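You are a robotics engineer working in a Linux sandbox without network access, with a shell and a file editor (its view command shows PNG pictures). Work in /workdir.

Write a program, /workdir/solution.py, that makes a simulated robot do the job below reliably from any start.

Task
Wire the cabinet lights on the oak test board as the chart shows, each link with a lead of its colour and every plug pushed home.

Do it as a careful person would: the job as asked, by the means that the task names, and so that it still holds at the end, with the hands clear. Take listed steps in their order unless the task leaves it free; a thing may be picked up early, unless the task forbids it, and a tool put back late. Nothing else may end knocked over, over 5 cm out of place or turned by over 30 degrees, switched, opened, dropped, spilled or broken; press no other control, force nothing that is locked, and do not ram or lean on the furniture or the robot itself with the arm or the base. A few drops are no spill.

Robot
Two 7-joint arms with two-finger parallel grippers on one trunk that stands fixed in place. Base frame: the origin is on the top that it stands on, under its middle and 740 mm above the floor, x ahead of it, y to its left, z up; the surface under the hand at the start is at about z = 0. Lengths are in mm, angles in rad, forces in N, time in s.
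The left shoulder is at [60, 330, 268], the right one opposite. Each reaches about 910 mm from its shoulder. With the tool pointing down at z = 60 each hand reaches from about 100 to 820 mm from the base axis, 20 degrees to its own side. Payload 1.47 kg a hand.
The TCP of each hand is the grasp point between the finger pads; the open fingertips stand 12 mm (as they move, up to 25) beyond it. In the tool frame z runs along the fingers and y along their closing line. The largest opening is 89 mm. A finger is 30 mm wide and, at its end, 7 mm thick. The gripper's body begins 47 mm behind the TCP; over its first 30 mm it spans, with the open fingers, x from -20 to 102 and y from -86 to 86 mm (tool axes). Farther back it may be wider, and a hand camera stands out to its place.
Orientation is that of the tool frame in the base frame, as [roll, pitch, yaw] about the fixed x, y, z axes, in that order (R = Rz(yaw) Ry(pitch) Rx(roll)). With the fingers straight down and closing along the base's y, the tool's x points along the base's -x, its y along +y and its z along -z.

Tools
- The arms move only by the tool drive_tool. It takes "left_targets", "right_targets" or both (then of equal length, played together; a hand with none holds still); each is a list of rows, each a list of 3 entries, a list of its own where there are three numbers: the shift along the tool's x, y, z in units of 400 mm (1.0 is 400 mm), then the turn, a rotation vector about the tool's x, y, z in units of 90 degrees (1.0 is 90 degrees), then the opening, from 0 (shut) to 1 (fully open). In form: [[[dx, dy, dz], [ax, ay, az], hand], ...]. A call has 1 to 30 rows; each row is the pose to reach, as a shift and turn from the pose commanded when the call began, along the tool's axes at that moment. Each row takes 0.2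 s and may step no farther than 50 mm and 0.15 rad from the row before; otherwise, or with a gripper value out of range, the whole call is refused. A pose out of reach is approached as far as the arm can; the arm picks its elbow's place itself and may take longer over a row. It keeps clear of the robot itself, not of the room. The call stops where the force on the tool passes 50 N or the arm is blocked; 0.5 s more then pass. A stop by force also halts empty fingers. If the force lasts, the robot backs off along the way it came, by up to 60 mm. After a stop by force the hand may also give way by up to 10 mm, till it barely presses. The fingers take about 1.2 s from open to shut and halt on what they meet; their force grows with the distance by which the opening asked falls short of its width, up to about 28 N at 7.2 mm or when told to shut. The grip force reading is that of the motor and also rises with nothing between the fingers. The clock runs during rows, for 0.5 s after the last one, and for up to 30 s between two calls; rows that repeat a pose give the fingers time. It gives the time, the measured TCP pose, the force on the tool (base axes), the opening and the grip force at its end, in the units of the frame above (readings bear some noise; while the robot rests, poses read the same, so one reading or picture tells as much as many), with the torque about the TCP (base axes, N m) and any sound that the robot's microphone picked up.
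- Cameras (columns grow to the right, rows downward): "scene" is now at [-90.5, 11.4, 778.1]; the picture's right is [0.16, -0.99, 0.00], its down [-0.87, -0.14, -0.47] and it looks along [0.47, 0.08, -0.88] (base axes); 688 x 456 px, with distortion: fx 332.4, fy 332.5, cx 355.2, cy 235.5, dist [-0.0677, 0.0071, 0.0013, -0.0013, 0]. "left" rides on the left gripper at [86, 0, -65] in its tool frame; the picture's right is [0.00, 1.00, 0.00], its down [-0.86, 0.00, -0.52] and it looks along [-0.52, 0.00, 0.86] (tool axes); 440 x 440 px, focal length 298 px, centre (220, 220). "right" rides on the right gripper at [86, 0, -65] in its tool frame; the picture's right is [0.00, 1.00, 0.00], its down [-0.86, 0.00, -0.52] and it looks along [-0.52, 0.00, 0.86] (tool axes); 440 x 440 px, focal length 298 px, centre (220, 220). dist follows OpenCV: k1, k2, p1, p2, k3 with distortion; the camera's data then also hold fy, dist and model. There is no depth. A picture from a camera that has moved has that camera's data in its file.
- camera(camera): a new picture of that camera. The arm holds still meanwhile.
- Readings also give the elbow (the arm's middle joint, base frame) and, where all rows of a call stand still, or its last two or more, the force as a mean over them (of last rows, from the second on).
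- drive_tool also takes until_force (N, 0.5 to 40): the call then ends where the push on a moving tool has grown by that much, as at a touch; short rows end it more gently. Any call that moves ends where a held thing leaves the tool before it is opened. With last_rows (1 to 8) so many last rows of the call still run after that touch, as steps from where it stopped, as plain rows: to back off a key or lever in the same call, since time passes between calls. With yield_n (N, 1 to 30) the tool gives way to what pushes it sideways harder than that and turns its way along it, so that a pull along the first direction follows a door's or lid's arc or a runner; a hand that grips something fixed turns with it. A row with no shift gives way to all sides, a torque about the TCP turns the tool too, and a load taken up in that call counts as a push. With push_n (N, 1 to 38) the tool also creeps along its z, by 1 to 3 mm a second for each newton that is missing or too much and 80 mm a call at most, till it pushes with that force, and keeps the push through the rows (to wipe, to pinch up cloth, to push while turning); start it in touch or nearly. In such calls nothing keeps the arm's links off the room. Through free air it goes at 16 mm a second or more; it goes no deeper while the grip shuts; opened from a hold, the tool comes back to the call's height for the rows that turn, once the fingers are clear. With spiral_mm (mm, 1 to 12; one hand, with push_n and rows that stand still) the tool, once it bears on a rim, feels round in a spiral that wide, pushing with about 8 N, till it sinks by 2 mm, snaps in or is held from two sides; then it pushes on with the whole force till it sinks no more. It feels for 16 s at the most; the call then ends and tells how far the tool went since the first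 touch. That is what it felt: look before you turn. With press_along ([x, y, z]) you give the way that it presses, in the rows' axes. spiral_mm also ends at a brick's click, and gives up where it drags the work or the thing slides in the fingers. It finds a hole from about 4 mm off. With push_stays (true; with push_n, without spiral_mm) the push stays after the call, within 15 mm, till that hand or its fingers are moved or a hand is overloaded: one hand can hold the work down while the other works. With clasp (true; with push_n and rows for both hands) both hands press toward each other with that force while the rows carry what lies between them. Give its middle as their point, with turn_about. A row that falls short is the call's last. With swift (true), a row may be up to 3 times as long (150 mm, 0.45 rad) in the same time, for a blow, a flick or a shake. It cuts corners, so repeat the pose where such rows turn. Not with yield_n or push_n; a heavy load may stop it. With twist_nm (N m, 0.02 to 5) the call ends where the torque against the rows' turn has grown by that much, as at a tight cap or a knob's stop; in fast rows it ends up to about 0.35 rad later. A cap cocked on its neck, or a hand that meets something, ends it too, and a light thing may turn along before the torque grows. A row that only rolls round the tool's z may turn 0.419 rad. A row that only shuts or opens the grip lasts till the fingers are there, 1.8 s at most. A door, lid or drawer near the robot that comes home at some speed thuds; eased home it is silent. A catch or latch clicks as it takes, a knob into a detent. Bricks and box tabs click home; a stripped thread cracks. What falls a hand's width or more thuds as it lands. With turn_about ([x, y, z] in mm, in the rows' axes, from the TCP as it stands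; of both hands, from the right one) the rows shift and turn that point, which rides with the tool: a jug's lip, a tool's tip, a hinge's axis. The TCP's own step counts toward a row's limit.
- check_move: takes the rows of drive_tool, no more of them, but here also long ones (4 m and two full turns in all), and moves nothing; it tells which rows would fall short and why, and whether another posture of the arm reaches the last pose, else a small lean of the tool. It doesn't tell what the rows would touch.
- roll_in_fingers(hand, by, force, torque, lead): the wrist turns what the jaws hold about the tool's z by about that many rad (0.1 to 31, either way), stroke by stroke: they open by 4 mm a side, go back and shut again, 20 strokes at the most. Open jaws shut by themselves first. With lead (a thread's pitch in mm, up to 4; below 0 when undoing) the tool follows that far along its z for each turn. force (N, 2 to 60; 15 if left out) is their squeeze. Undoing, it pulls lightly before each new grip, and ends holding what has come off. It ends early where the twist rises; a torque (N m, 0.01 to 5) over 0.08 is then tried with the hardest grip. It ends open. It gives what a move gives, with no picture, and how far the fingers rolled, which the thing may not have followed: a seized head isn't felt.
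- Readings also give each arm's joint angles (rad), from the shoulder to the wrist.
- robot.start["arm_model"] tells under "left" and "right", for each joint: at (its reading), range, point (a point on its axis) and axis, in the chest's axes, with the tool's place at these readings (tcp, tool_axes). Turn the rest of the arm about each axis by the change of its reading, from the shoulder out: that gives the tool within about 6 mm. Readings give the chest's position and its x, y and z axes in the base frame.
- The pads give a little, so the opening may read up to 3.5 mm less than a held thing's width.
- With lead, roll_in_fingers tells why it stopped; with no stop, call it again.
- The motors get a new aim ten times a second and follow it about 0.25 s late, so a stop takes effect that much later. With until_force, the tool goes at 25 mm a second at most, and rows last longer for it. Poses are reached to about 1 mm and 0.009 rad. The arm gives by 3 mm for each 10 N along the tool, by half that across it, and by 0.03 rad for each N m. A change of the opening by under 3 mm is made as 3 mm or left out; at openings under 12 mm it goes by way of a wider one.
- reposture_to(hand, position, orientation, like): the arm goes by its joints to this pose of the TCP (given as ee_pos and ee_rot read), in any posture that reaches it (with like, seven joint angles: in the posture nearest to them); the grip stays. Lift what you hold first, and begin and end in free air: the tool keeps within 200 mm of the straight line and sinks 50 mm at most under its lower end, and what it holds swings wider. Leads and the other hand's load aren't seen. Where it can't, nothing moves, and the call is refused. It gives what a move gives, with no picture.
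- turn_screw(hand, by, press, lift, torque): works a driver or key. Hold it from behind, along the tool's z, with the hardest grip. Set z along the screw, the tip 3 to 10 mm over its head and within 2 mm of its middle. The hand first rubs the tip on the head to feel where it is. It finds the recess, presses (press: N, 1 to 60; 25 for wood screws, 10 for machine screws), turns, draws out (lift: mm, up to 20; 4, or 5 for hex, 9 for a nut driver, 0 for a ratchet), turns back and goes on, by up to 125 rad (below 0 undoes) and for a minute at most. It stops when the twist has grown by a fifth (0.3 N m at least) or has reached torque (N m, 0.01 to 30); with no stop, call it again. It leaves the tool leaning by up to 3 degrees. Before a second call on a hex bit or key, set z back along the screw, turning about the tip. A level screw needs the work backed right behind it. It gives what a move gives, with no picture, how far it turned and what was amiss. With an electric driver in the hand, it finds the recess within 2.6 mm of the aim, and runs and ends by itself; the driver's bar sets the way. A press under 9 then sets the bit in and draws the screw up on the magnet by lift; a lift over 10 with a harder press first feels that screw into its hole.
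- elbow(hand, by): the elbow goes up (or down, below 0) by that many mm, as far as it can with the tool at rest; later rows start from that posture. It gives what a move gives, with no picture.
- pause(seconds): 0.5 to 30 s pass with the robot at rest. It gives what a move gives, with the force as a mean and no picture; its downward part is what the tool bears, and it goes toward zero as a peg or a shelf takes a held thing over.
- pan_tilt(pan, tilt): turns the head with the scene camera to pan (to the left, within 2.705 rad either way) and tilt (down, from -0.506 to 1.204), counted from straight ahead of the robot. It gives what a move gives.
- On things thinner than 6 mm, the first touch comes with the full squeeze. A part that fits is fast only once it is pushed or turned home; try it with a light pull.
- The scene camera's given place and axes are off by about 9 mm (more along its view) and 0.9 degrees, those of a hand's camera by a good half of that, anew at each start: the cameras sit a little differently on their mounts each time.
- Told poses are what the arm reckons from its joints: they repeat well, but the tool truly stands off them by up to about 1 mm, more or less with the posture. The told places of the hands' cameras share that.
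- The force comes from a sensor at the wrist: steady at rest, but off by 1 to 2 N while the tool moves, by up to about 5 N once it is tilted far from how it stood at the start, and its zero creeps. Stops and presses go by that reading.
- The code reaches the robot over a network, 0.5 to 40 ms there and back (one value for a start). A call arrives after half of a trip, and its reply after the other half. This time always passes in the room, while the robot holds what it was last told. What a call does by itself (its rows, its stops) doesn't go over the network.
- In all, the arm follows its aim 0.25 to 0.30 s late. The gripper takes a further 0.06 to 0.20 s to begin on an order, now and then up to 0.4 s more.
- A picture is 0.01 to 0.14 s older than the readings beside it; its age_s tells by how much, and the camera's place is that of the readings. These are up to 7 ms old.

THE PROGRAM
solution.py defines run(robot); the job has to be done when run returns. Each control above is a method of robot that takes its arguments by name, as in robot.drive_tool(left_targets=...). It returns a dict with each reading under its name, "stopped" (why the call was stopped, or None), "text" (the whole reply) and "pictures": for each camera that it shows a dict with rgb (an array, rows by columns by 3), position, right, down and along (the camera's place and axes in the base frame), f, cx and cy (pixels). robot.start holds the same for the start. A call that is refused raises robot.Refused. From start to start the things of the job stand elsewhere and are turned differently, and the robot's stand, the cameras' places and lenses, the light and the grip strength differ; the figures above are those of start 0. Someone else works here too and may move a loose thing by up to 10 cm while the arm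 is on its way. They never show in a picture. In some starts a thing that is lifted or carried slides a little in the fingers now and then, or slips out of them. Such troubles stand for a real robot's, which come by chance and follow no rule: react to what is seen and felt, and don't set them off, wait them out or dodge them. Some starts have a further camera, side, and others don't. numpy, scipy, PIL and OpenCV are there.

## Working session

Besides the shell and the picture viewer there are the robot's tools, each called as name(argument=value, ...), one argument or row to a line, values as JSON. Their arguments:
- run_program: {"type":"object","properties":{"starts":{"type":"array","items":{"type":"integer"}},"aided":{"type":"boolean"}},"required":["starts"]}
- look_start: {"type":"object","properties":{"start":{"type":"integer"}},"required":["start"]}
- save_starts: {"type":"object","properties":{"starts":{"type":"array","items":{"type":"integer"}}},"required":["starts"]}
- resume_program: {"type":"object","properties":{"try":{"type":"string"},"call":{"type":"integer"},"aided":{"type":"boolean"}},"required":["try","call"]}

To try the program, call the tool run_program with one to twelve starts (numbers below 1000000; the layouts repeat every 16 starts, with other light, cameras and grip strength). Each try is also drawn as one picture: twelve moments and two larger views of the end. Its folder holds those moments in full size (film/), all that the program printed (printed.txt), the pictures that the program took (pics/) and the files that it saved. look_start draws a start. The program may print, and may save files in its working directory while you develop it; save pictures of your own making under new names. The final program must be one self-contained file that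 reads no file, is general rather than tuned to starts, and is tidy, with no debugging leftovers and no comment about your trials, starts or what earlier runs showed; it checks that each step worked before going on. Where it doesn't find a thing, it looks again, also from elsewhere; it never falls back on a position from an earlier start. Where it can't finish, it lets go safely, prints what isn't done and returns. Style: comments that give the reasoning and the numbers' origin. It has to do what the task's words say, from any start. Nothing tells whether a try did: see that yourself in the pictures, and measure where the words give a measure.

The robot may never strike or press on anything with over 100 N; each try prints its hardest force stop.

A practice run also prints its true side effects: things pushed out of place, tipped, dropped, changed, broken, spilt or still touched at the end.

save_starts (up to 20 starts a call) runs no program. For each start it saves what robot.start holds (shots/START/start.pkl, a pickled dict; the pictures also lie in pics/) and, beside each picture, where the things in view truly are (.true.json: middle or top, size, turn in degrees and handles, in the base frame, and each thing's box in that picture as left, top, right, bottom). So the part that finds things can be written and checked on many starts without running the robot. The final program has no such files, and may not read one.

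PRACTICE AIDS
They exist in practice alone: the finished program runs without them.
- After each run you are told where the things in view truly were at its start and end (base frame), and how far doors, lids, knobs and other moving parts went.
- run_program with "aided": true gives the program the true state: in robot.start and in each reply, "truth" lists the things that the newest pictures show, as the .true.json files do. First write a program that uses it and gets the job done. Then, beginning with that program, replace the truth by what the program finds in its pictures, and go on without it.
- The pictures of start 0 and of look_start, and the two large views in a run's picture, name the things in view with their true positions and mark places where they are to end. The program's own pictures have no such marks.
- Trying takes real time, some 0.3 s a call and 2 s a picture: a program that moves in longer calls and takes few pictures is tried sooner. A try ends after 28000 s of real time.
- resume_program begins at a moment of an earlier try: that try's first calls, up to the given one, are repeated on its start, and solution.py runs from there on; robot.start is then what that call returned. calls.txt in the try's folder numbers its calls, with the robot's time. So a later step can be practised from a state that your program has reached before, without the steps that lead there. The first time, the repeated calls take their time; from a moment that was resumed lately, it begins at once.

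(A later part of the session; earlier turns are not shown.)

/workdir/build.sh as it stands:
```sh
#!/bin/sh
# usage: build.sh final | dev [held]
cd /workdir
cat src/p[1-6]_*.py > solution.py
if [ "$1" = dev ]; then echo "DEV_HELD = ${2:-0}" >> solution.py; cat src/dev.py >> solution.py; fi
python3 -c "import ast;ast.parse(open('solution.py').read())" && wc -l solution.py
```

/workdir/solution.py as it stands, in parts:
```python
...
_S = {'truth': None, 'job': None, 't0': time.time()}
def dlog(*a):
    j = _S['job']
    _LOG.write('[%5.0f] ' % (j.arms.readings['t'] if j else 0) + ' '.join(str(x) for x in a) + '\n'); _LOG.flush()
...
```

```bash
cd /workdir && sed -n 301,600p src/p6_job.py
```

```text
        """Draw a plug out from where it can't be gripped, by its pin, its tail, its sleeve or its cord."""
        plug = end.plug
        paired, grip = lies_by_plug(self.ends, end, body_grip(plug)), pin_grip(plug)
        end.pulls, end.pinned = end.pulls + 1, False
        if paired and self.hindrance(views, end, grip) < 300 and self.best_in_reach(hand, {grip: 0}):
            self.lift_off(hand, end, grip)
            return
        # Two that lie together may as well be drawn back together, to where their pins are free.
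        grips = [body_grip(plug, along) for along in (-18.0, -23.0)] + cord_grips(plug, end.cord)
        grip = self.best_in_reach(hand, {grip: (0.3 if paired else 3) * self.hindrance(views, end, grip) - grip.along / 2
                                         for grip in grips})
        if grip is None:
            raise Setback("there is no room to take the lead anywhere")
        self.failed_grips.append(grip.xy)
        near_plug = grip.along > -SLEEVE_END - FINGER_HALF - 5
        if self.come_down(hand, end, grip) > (OVER_CORD + 1.0 if near_plug else 2.0):
            raise Setback("the fingers came down on something")
        hand.set_fingers(0.0)
        if not CORD_WIDTHS[0] < hand.opening < (PLUG_WIDTHS if near_plug or paired else CORD_WIDTHS)[1]:
            raise Setback("the fingers haven't the lead alone")
        rigid = near_plug and hand.opening > CORD_WIDTHS[1]
        if not rigid and not paired and end.pulls % 2 == 0:
            # Drawn along the table, it stays under what it is caught in. Hanging, it comes down on top.
            hanging = BODY_HALF + PIN_LENGTH[end.colour] - grip.along
            self.lay_down(hand, end, grip, self.free_spot(hand, end, grip), FINGER_REACH + hanging)
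            return
        shift = self.best_pull(end, grip, 35.0 if rigid else 65.0 + 15 * min(end.setbacks, 3))
        start, axes = hand.place, hand.axes
        hand.draw((start + [0, 0, 5.0], axes), (start + np.r_[shift, 5.0], axes))
        plug.xy = plug.xy + shift
        if rigid:
            self.lay_down(hand, end, grip, self.free_spot(hand, end, grip), FINGER_REACH + 21)
        else:
            self.let_go(hand, grip.opening)

    def untangling_move(self, wiring):
        """An end and a spot for it, if two loose leads are hooked or on the wrong sides of each other."""
        loose = [end for end in leads_of(self.ends) if not end.socket and not end.other.socket]
        for a, b in itertools.combinations(loose, 2):
            plugs = np.array([end.plug.xy for end in (a, a.other, b, b.other)])
            known = np.abs(plugs - self.untangled.get((a, b), np.inf)).max() < 20.0
            if known or not touching(a, b) or len(self.untangling_moves) >= MOST_UNTANGLING_MOVES:
                continue
            near = np.argsort(distance_to_course(a.cord, b.cord))[:12]
            views = self.look_round((a.cord[near].min(0) + a.cord[near].max(0)) / 2)
            move = len(views) > 1 and unweave(a, b, crossings(cord_profile(views, a), cord_profile(views, b)), wiring)
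            if move:
                end, over = move
                moved, spot = swing(self.board, self.ends, end,
                                    [(other.leg(), -np.sign(gap(end.leg(), other.leg()))) for other in over])
                if self.untangling_moves.count((moved, move)) < 2:        # what twice didn't help won't a third time
                    self.untangling_moves.append((moved, move))
                    return moved, spot
            self.untangled[a, b] = plugs
        return None

    # -- Plugging in --------------------------------------------------------

    def move_plug(self, end, socket, spot):
        """Take an end's plug to its socket, or to a spot on the table if one is given."""
        hand = self.hover(end.plug.xy, spot.xy if spot else self.board.socket(socket))
        views = [self.look_closely(hand, end)] + self.views
        grip = None if end.pinned else self.best_in_reach(hand, self.proper_grips(views, end))
        if grip is None:
            self.pull_clear(hand, end, views)
            return
        over_axis = self.take_plug(hand, end, grip)
        if spot:
            # Beside its plugged partner it goes low, not to snare cords; else high, to clear other plugs.
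            self.lay_down(hand, end, grip, spot, FINGER_REACH + 21 if end.other.socket else CARRY_Z)
            return
        self.carry(hand, end, socket, grip, over_axis)
        self.plug_in(hand, end, socket, grip)

    def carry(self, hand, end, socket, grip, over_axis):
        """Bring the pin 8 mm before its socket, by a low way in front of the plugs that are in."""
        board, v = hand.board, SOCKET_V[socket]
        axes = tool_axes(board.yaw)
        touch = grip.along - BODY_HALF - PIN_LENGTH[end.colour]
        u, v_here = board.uv(hand.place)
        try:
            hand.draw((at_height(hand.place[:2], CARRY_Z), hand.axes),
                      (at_height(board.point(min(u, -70.0), v_here + np.clip(v - v_here, -20, 20)), CARRY_Z), hand.axes),
                      (at_height(board.point(-70.0, v), CARRY_Z), axes),
                      (at_height(board.point(touch - 8, v), SOCKET_Z + over_axis), axes))
        finally:
            end.plug = Plug(end.colour, hand.place[:2], board.yaw)
        self.require_plug(hand)

    def plug_in(self, hand, end, socket, grip):
        """Feel the pin to the module, find the hole and push till the plug snaps in."""
        board, snaps, unloaded = hand.board, self.arms.snaps, hand.reading("force")
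        home = at_height(board.point(grip.along - BODY_HALF + 2, SOCKET_V[socket]), hand.place[2])
        hand.feel_to(home, tool_axes(board.yaw), 1.2, 3.0)
        touched = hand.place
        # A red plug's thick pin is tight all the way in: the search would go on circling in the hole.
        if not (end.colour == "red" and hand.ease_in(unloaded)):
            hand.find_hole()
            # A plug that has only tipped in the fingers lets the hand go on too, but more up or down.
            *shift, rise = hand.place - touched
            if self.arms.snaps == snaps and board.into @ shift < max(4.0, abs(rise)):
                self.draw_out(hand)
                self.put_away(hand, end, grip)
                raise Setback("the pin didn't find its hole")
        end.socket, end.snapped = socket, self.arms.snaps > snaps
        end.plug = Plug(end.colour, self.board.point(-BODY_HALF, SOCKET_V[socket]), self.board.yaw)
        if not end.snapped:                   # the smooth body has slid in the fingers
            self.press(hand, end)
        self.let_go(hand)
        if not end.snapped:
            raise Setback("the plug didn't snap in")

    def straddle(self, hand, socket, u, z):
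        """Feel the open fingers down on both sides of a plug that is in, till the TCP is at z."""
        hand.feel_to(at_height(hand.board.point(u, SOCKET_V[socket]), z), tool_axes(hand.board.yaw), 6.0, 4.0)
        if hand.place[2] > TIPS_AT_SOCKET + 2.0 or hand.board.uv(hand.place)[0] > u + 4.0:
            raise Setback(f"the fingers met something before {socket}")

    def press(self, hand, end):
        """Push a plug that stands in its socket by its sleeve: the fingers can't slide past the body.

        With the TCP on the plug's axis, the push doesn't tip the hand.
        """
        snaps = self.arms.snaps
        for u in (BEHIND_BODY, BEHIND_BODY - 6, BEHIND_BODY - 12):
            if hand.asked == 0.0:
                hand.set_fingers(CORD_OPENING + 2)
            self.straddle(hand, end.socket, u, SOCKET_Z + 3.0)
            hand.set_fingers(0.0)
            if hand.opening < PLUG_WIDTHS[0]:
                break
            # Its body is here, so it stands out; unless the board's place is off, so once is enough.
            if end.socket not in self.doubted:
                self.doubted.add(end.socket)
                end.snapped = False
        if hand.opening < CORD_WIDTHS[0]:
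            socket, end.socket = end.socket, None
            raise Setback(f"there is no plug in {socket}")
        hand.push_straight()
        end.snapped |= self.arms.snaps > snaps

    def draw_out(self, hand):
        """Draw the plug in the hand straight out from a module, and lift it before the others."""
        hand.travel((hand.place - np.r_[25 * hand.board.into, 0], hand.axes), step=5.0)
        hand.draw((at_height(hand.board.point(-75.0, hand.board.uv(hand.place)[1]), CARRY_Z), hand.axes))

    def put_away(self, hand, end, grip):
        self.lay_down(hand, end, grip, self.free_spot(hand, end, grip), CARRY_Z)

    # -- Checking and mending -----------------------------------------------

    def over_socket(self, socket, u, *places):
        """Bring the nearer hand over a plug that is in, with room to go on to some places."""
        hand = self.hand_for(self.board.socket(socket), *places)
        hand.asked = BODY_OPENING
        xy = hand.board.point(u, SOCKET_V[socket])
        self.go_over(hand, (at_height(xy, CARRY_Z), tool_axes(hand.board.yaw)), [xy, *places])
        return hand

    def unplug(self, end, *places):
        """Take a plug out of its socket. Gives the hand that holds it, and its grip."""
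        grip = body_grip(end.plug)
        hand = self.over_socket(end.socket, grip.along - BODY_HALF, *places)
        self.straddle(hand, end.socket, grip.along - BODY_HALF, TIPS_AT_SOCKET)
        hand.set_fingers(0.0)
        end.socket = None
        self.require_plug(hand)
        self.draw_out(hand)
        return hand, grip

    def mend(self, end, socket):
        """Unplug an end. If it belongs in another socket that is free, it goes straight there."""
        elsewhere = socket not in self.plugged
        hand, grip = self.unplug(end)
        if elsewhere:
            self.carry(hand, end, socket, grip, TIPS_AT_SOCKET - SOCKET_Z)
            self.plug_in(hand, end, socket, grip)
        else:
            self.put_away(hand, end, grip)

    def sound_out(self, rivals):
        """Feel whether some leads are joined as thought, or else as their rivals say.

        The outermost plug in doubt is at least 87 mm from the next. Its partner
        is unplugged and led along the board, 40 mm farther than that lead could
        reach: its cord has to go taut on the way, and any other stays slack.
        """
        anchor = max((end for lead in rivals for end in lead[:2]), key=lambda end: abs(SOCKET_V[end.socket]))
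        end, v = anchor.other, SOCKET_V[anchor.socket]
        print(f"The cords are twisted together; feeling whether {anchor.socket} leads to {end.socket}.")
        near, far = (self.board.point(-100.0, v - np.sign(v) * (CORD_LENGTH + more)) for more in (-80.0, 20.0))
        hand, grip = self.unplug(end, far)
        hand.draw((at_height(near, HOVER_Z), hand.axes))
        if not hand.feel_to(at_height(far, HOVER_Z), hand.axes, 5.0, 3.0):
            for a, b, cord in rivals:
                a.join(b, cord)
        self.require_plug(hand)
        end.proven = True
        hand.feel_to(at_height(near, HOVER_Z), hand.axes, 20.0, 7.0)
        self.put_away(hand, end, grip)

    def press_all(self):
        """A tug on its cord can slip a plug out of its catch without a sound, so each gets a last push."""
        while self.unpressed:
            pops, end = self.arms.pops, next(end for end in self.ends if end.socket == self.unpressed[0])
            hand = self.over_socket(end.socket, BEHIND_BODY)
            self.press(hand, end)
            self.let_go(hand)
            if self.arms.pops > pops:
                self.unpressed = list(SOCKET_V)
                raise Setback("a plug was heard to come out")
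            self.unpressed.pop(0)

    # -- The whole ----------------------------------------------------------

    def to_unplug(self, wiring):
        """A plugged end that has to come out again, if any."""
        for end in self.ends:
            if end.socket and (not end.snapped or end.socket != wiring[end]):
                print(f"The plug in {end.socket} is {'the wrong one' if end.snapped else 'not home'}.")
                return end
            cover = not end.socket and end.pulls >= MOST_PULLS and lies_over(self.ends, end)
            if cover:
                print(f"The cord from {cover.socket} lies over a plug that won't come free.")
                end.pulls, end.setbacks, cover.setbacks = 0, 0, cover.setbacks + 2      # the freed one goes first
                return cover
        return None

    def move_next(self, wiring):
        hindered = {end: min(min(self.proper_grips(self.views, end).values()) / 800 + end.pinned, 0.6)
                    for end in self.ends if not end.socket}
        end, spot = self.untangling_move(wiring) or next_move(self.board, self.ends, wiring, hindered)
        try:
            self.move_plug(end, wiring[end], spot)
        except Setback as setback:
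            end.setbacks += 1
            raise Setback(f"{wiring[end]}: {setback}")

    def step(self):
        """Look over the table and do the next thing. Gives whether all is done."""
        self.survey()
        wiring = best_wiring(self.board, self.ends)
        wrong, rivals = self.to_unplug(wiring), []
        if not wrong and all(end.socket for end in self.ends):
            rivals = max((rival_leads(self.views, [end for end in self.ends if end.colour == c]) for c in COLOURS),
                         key=len)
            if not rivals:
                done = not self.unpressed
                self.press_all()
                return done
        self.unpressed = list(SOCKET_V)
        if wrong:
            self.mend(wrong, wiring[wrong])
        elif rivals:
            self.sound_out(rivals)
        else:
            self.move_next(wiring)
        for end in self.ends:                 # what lay over a plug may have gone with that move
            end.pinned = False
        return False

    def clear_hands(self):
        """Put down what a hand holds, in front of the board, and lift the hands above any cord."""
        for hand in self.hands:
            if hand.asked == 0.0 and hand.opening > CORD_WIDTHS[0]:
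                u, v = self.board.uv(hand.place)
                xy = self.board.point(min(u, -65.0), v)
                hand.feel(hand.course([(at_height(xy, z), hand.axes) for z in (hand.place[2], FINGER_REACH)], 5.0), 5.0)
            if hand.place[2] < HOVER_Z - 5:
                self.let_go(hand, max(BODY_OPENING, min(hand.opening + 6, Hand.WIDEST)))
                hand.rise(SOCKET_Z + CORD_LENGTH / 2)

    def work(self):
        for _ in range(MOST_STEPS):
            try:
                if not all(hand.board for hand in self.hands):
                    self.calibrate()
                    self.locate_board()
                if self.step():
                    print("All links are plugged as the chart shows.")
                    return
            except (Setback, ValueError, IndexError) as setback:      # the latter two: pictures that made no sense
                print(f"Setback: {setback}.")
                with contextlib.suppress(Setback):
                    self.clear_hands()
        empty = [socket for socket in SOCKET_V if socket not in self.plugged]
        print("Not done. " + ("Sockets still empty: " if empty else "Plugs not checked: ")
              + ", ".join(empty or self.unpressed or SOCKET_V) + ".")


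def run(robot):
    Job(robot).work()
```

```bash
cd /workdir && ls runs | tail -30; for d in runs/036_*; do echo $d $(grep -c SURVEY $d/dev.txt) $(tail -1 $d/printed.txt); done; grep -n "SURVEY" runs/036_*/dev.txt | awk -F: '{print $1}' | uniq -c | head -3; tail -30 runs/043*/dev.txt | cut -c1-200
```

```text
028_start203
028_start204
028_start205
028_start207
029_start193
030_start193
031_start193
032_start202
033_start193
034_start202
035_start202
036_start209
036_start211
036_start213
036_start214
036_start215
036_start218
036_start219
036_start220
036_start223
036_start234
036_start236
036_start250
037_start250
038_start250
039_start250
040_start250
041_start250
042_start250
043_start250
runs/036_start209 19 plugged 12 surveys 19 t 812 real 1445
runs/036_start211 17 plugged 12 surveys 17 t 711 real 1190
runs/036_start213 19 plugged 12 surveys 19 t 833 real 1458
runs/036_start214 16 plugged 12 surveys 16 t 665 real 1097
runs/036_start215 20 plugged 12 surveys 20 t 797 real 1347
runs/036_start218 20 plugged 12 surveys 20 t 820 real 1360
runs/036_start219 18 plugged 12 surveys 18 t 802 real 1342
runs/036_start220 21 plugged 12 surveys 21 t 843 real 1412
runs/036_start223 22 plugged 12 surveys 22 t 901 real 1553
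runs/036_start234 21 plugged 12 surveys 21 t 844 real 1470
runs/036_start236 21 plugged 12 surveys 21 t 845 real 1405
runs/036_start250 39 plugged 12 surveys 39 t 1332 real 2253
     19 runs/036_start209/dev.txt
     17 runs/036_start211/dev.txt
     19 runs/036_start213/dev.txt
[  928]   view 5 right [0.3, -0.9, -0.1, 2.5, -0.1, 1.4, 0.2]
[  928] SURVEY 2 b9(379,-201,-6|1.22)
[  928] MOVE b9 -> SPLITTER 3 call 45
[  928]   #46 7  l [332.1, 150.0, 340.1] F[0.1, 0.2, -0.1] op88.5 r [364.2, -201.8, 113.8] F[0.0, -0.7, 0.2] op22.7 el [363, -339]  
[  934]   view 6 right [0.4, -0.3, 0.0, 2.7, 0.0, 0.7, 0.4]
[  934]   shift [-3.5, 0.5]
[  934] CLOSE [377.6, -198.8] -5.3 1.22 hindrance 42.75
[  934]   #49 3  r [370.2, -198.2, 46.4] F[0.3, -0.1, 0.1] op22.7 el [-313]  
[  935]   view 7 right [0.3, -0.1, 0.1, 2.7, 0.0, 0.5, 0.5]
[  935]   shift [0.0, 0.0]
[  935]   #51 13 {'until_force': 3.0} r [370.8, -197.8, 28.3] F[1.0, -0.8, 1.8] op22.7 el [-307] stopped in row 10 (right hand): touch 
[  938] DOWN right [369.6, -198.1] -5.3 along -8.0 open 23 height 3.3
[  938]   #52 1  r [369.7, -197.6, 29.4] F[0.6, -0.9, 0.5] op22.7 el [-308]  
[  938]   #53 1  r [369.8, -197.6, 29.5] F[0.1, -0.4, 0.5] op12.0 el [-308]  
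[  940] TOOK over 22.0 opening 12.0
[  940]   #54 10 {'until_force': 7.0} r [442.4, -282.7, 58.4] F[-0.3, -0.8, 0.3] op12.0 el [-321]  
[  947]   #55 20 {'until_force': 3.0} r [456.4, -282.4, 58.1] F[-0.3, -0.3, 0.8] op12.0 el [-318] stopped in row 15 (right hand): touch 
[  951]   #56 10 {'push_n': 25.0, 'press_along': [1, 0, 0], 'spiral_mm': 5.0} r [470.9, -281.7, 59.9] F[-0.8, -0.1, -0.4] op12.0 el [-316] stopped in row 10 (right hand): it sank and bears again, or i
[  954]   #57 1  r [470.9, -281.8, 59.9] F[0.0, -0.7, 0.2] op23.2 el [-316]  
[  955]   #58 3 {'until_force': 5.0} r [470.9, -281.9, 115.3] F[0.1, -0.4, 0.1] op23.2 el [-322]  
[  958] PLUGGED SPLITTER 3 right
[  958]   #59 7  l [332.0, 149.9, 340.0] F[0.0, 0.0, -0.6] op88.5 r [330.2, -301.3, 340.2] F[0.0, -0.6, 0.4] op88.5 el [363, -364]  
[  960]   view 8 left [0.3, -0.7, 0.3, 2.3, 0.1, 1.3, 0.5]
[  960]   view 9 right [0.2, -0.9, -0.0, 2.5, -0.1, 1.4, 0.2]
[  960] SURVEY 3 
[  960]   #62 2  l [332.1, 149.9, 340.1] F[0.2, 0.4, -0.3] op88.5 r [330.7, -299.2, 340.1] F[0.0, -0.6, -0.1] op88.5 el [363, -365]  
[  965]   view 10 left [0.3, -0.7, 0.3, 2.3, 0.1, 1.3, 0.5]
[  965]   view 11 right [0.2, -0.9, -0.0, 2.5, -0.0, 1.4, 0.2]
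[  965] SURVEY 4 
[  965] PRINT All links are plugged as the chart shows.
```

```bash
cd /workdir && cat tmp/t9.py; cat tmp/ed.py; cat tmp/t10.py
```

```text
# replays the planner on logged states and lists where it now differs from the log
import sys,os,re
exec(open('/workdir/tmp/rv.py').read().split("if __name__")[0])
for f in sorted(glob.glob('/workdir/src/p[5-6]_*.py')): exec(open(f).read())
def mkjob(D,k):
    S=D['states'][k]; j=Job.__new__(Job); j.board=Board(*S['board']); j.views=[paint(mkview(D['views'][q]),j.board) for q in S['views']]
    j.ends=[End(Plug(e['colour'],e['xy'],e['yaw'],e['score'])) for e in S['ends']]; j.failed_grips=[]
    for e,d in zip(j.ends,S['ends']): e.socket=d['socket']; e.other=j.ends[d['other']]; e.cord=d['cord']
    return j
if __name__=='__main__':
  for r in sys.argv[1:]:
    D=loadrun(r); L=open('/workdir/runs/'+r+'/dev.txt').read(); parts=re.split(r'SURVEY \d+',L)[1:]; out=[]
    for k,p in enumerate(parts):
        m=re.search(r'MOVE (\w+) -> (.*) call',p)
        if not m or "UNWEAVE ('" in p: continue
        j=mkjob(D,k); w=best_wiring(j.board,j.ends)
        if k and 'lies over' in parts[k-1]:
            e=j.ends[int(re.search(r'MOVE \w(\d+)',parts[k-1]).group(1))]; e.pinned=True; e.setbacks=1
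        h={e:min(min(j.proper_grips(j.views,e).values())/800+e.pinned,0.6) for e in j.ends if not e.socket}
        e,spot=next_move(j.board,j.ends,w,h); n='%s%d'%(e.colour[0],j.ends.index(e))
        if n!=m.group(1) or (spot is not None)!=(m.group(2)=='PARK'): out.append('%d: was %s>%s now %s>%s'%(k,m.group(1),m.group(2),n,spot and (spot.xy.round().tolist(),round(np.degrees(spot.yaw)))))
    print(r[4:],'; '.join(out),flush=True)
def sub(f,a,b,n=1):
    s=open(f).read(); assert s.count(a)>=1,(f,a); assert n==0 or s.count(a)==n,(f,a,s.count(a)); open(f,'w').write(s.replace(a,b))
p1,p2,p3,p4,p5,p6,dev=['/workdir/src/'+x for x in('p1_base.py','p2_board.py','p3_leads.py','p4_plan.py','p5_arms.py','p6_job.py','dev.py')]
import sys,os
exec(open('/workdir/tmp/rv.py').read().split("if __name__")[0])
F=pickle.load(open('/workdir/tmp/finals.pkl','rb'))
for r in ('039_start250','040_start250','041_start250'):
    D=loadrun(r)
    for k in (-2,-1): S=D['states'][k]; F[r+str(k)]=(S,[D['views'][j] for j in S['views']])
out=[]
for r,(S,vs) in F.items():
    b=Board(*S['board']); V=[paint(mkview(d),b) for d in vs]; m=[]
    for col in ('red','black'):
        idx=[i for i,e in enumerate(S['ends']) if e['colour']==col]
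        plugs=[Plug(col,S['ends'][i]['xy'],S['ends'][i]['yaw']) for i in idx]
        cords=cords_between(V,plugs,[SOCKET_Z]*len(idx))
        th=sorted({tuple(sorted((k,idx.index(S['ends'][i]['other'])))) for k,i in enumerate(idx)})
        m.append(min(sum(cords[p][0] for p in ps) for ps in pairings(range(len(idx))) if sorted(ps)!=th)-sum(cords[p][0] for p in th))
    out.append('%s %.0f/%.1f'%(r.replace('_start',':'),*m))
print('  '.join(out))
```

```bash
cd /workdir && for r in 209 215 220; do grep -n "SURVEY [0-9]* $" runs/036_start$r/dev.txt | head -1; done
```

```text
515:[  626] SURVEY 17 
507:[  612] SURVEY 18 
547:[  655] SURVEY 19 
```

```bash
cd /workdir && python3 tmp/mkres.py 8 036_start209:17 036_start215:18 036_start220:19 && cat >> solution.py <<'EOF'
_rl = rival_leads
def rival_leads(views, ends):
    j = _S['job']; t = j.arms.robot.start['t']
    by = {e.socket: e for e in ends}
    want = (("SINK IN", "SPLITTER 3"), ("WINDOW IN", "SPLITTER 2")) if t < 618 else (("WINDOW IN", "SPLITTER 1"), ("HOB IN", "SPLITTER 3")) if t < 640 else (("DRIVER OUT", "DIMMER OUT"), ("DIMMER IN", "SPLITTER IN"))
    if want[0][0] in by and not any(e.proven for e in ends):
        return [(by[a], by[b], by[a].cord) for a, b in want]
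    return _rl(views, ends)
EOF
grep -A2 "SURVEY 17" runs/036_start209/dev.txt | cut -c1-100;  grep -B4 "SURVEY 17" runs/036_start209/dev.txt | cut -c1-100; grep -B4 "SURVEY 18" runs/036_start215/dev.txt | cut -c1-100; grep -B4 "SURVEY 19" runs/036_start220/dev.txt | cut -c1-100; head -3 runs/036_start209/calls.txt
```

```text
1998 solution.py
036_start209:17 625.8 SURVEY 17 
[  626]   #413
036_start215:18 611.8 SURVEY 18 
[  612]   #394
036_start220:19 655.3 SURVEY 19 
[  655]   #429
[  626] SURVEY 17 
[  626]   #413 9  l [441.9, 339.6, 79.8] F[-0.6, -0.2, 0.5] op22.8 r [329.3, -298.5, 339.4] F[-0.4, 
[  632]   #414 7 {'until_force': 4.0} l [441.6, 339.5, 39.6] F[-0.6, -0.4, 0.8] op22.8 el [330]  
[  624] PLUGGED DIMMER OUT left
[  624]   #410 8  l [332.7, 151.6, 339.5] F[-0.6, -0.5, 0.5] op88.8 r [329.2, -298.4, 339.4] F[-0.4,
[  626]   view 104 left [0.2, -0.7, 0.3, 2.3, 0.1, 1.3, 0.5]
[  626]   view 105 right [0.2, -0.9, -0.0, 2.5, -0.0, 1.4, 0.2]
[  626] SURVEY 17 
[  610] PLUGGED SPLITTER 2 right
[  610]   #391 8  l [333.0, 301.4, 340.0] F[-0.7, 0.0, 0.0] op88.8 r [328.4, -147.3, 339.2] F[0.1, 0
[  612]   view 100 left [0.1, -0.9, 0.0, 2.5, 0.0, 1.4, 0.1]
[  612]   view 101 right [0.3, -0.7, 0.3, 2.3, 0.1, 1.3, 0.5]
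[  612] SURVEY 18 
[  653] PLUGGED SPLITTER IN right
[  653]   #426 8  l [282.5, 151.3, 339.7] F[1.3, 0.8, 0.0] op88.3 r [281.7, -300.3, 339.8] F[0.7, -0
[  655]   view 108 left [0.3, -0.8, 0.3, 2.4, 0.1, 1.4, 0.5]
[  655]   view 109 right [0.1, -1.1, 0.1, 2.5, 0.0, 1.5, 0.1]
[  655] SURVEY 19 
1 1.4 s drive_tool
2 3.1 s drive_tool
3 3.1 s camera
```

```bash
cd /workdir && time python3 tmp/t9.py $(ls runs | grep '^036_')
```

```text
start209 10: was b9>PARK now r2>([394.0, -40.0], 18)
start211 6: was y1>PARK now b7>None
start213 
start214 8: was b7>PARK now b9>([440.0, -59.0], 0)
start215 
start218 11: was y1>PARK now r5>([441.0, 110.0], 0)
start219 
start220 
start223 
start234 11: was y1>PARK now r5>([440.0, 109.0], 0)
start236 
start250 11: was y1>PARK now r5>([440.0, 109.0], 0); 19: was b9>SPLITTER 2 now b9>([437.0, -425.0], 0); 20: was b11>SPLITTER 3 now b9>([437.0, -425.0], 0); 29: was b11>PARK now b9>([437.0, -425.0], 0); 30: was b9>SPLITTER 2 now b9>([437.0, -425.0], 0)
real	1m10.166s
user	1m7.303s
sys	0m1.140s
```

```bash
cd /workdir && ./build.sh dev && cat >> solution.py <<'EOF'
_rl = rival_leads
def rival_leads(views, ends):
    j = _S['job']; k = int(abs(j.arms.robot.start['left_ee_pos'][0]) * 10) % 3
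    by = {e.socket: e for e in ends}
    want = [(("SINK IN", "SPLITTER 3"), ("WINDOW IN", "SPLITTER 2")), (("WINDOW IN", "SPLITTER 1"), ("HOB IN", "SPLITTER 3")), (("DRIVER OUT", "DIMMER OUT"), ("DIMMER IN", "SPLITTER IN"))][k]
    real = _rl(views, ends)
    if not real and want[0][0] in by and not _S.get('forced'):
        _S['forced'] = 1
        dlog('FORCED', k)
        return [(by[a], by[b], by[a].cord) for a, b in want]
    return real
EOF
```

```text
1998 solution.py
```

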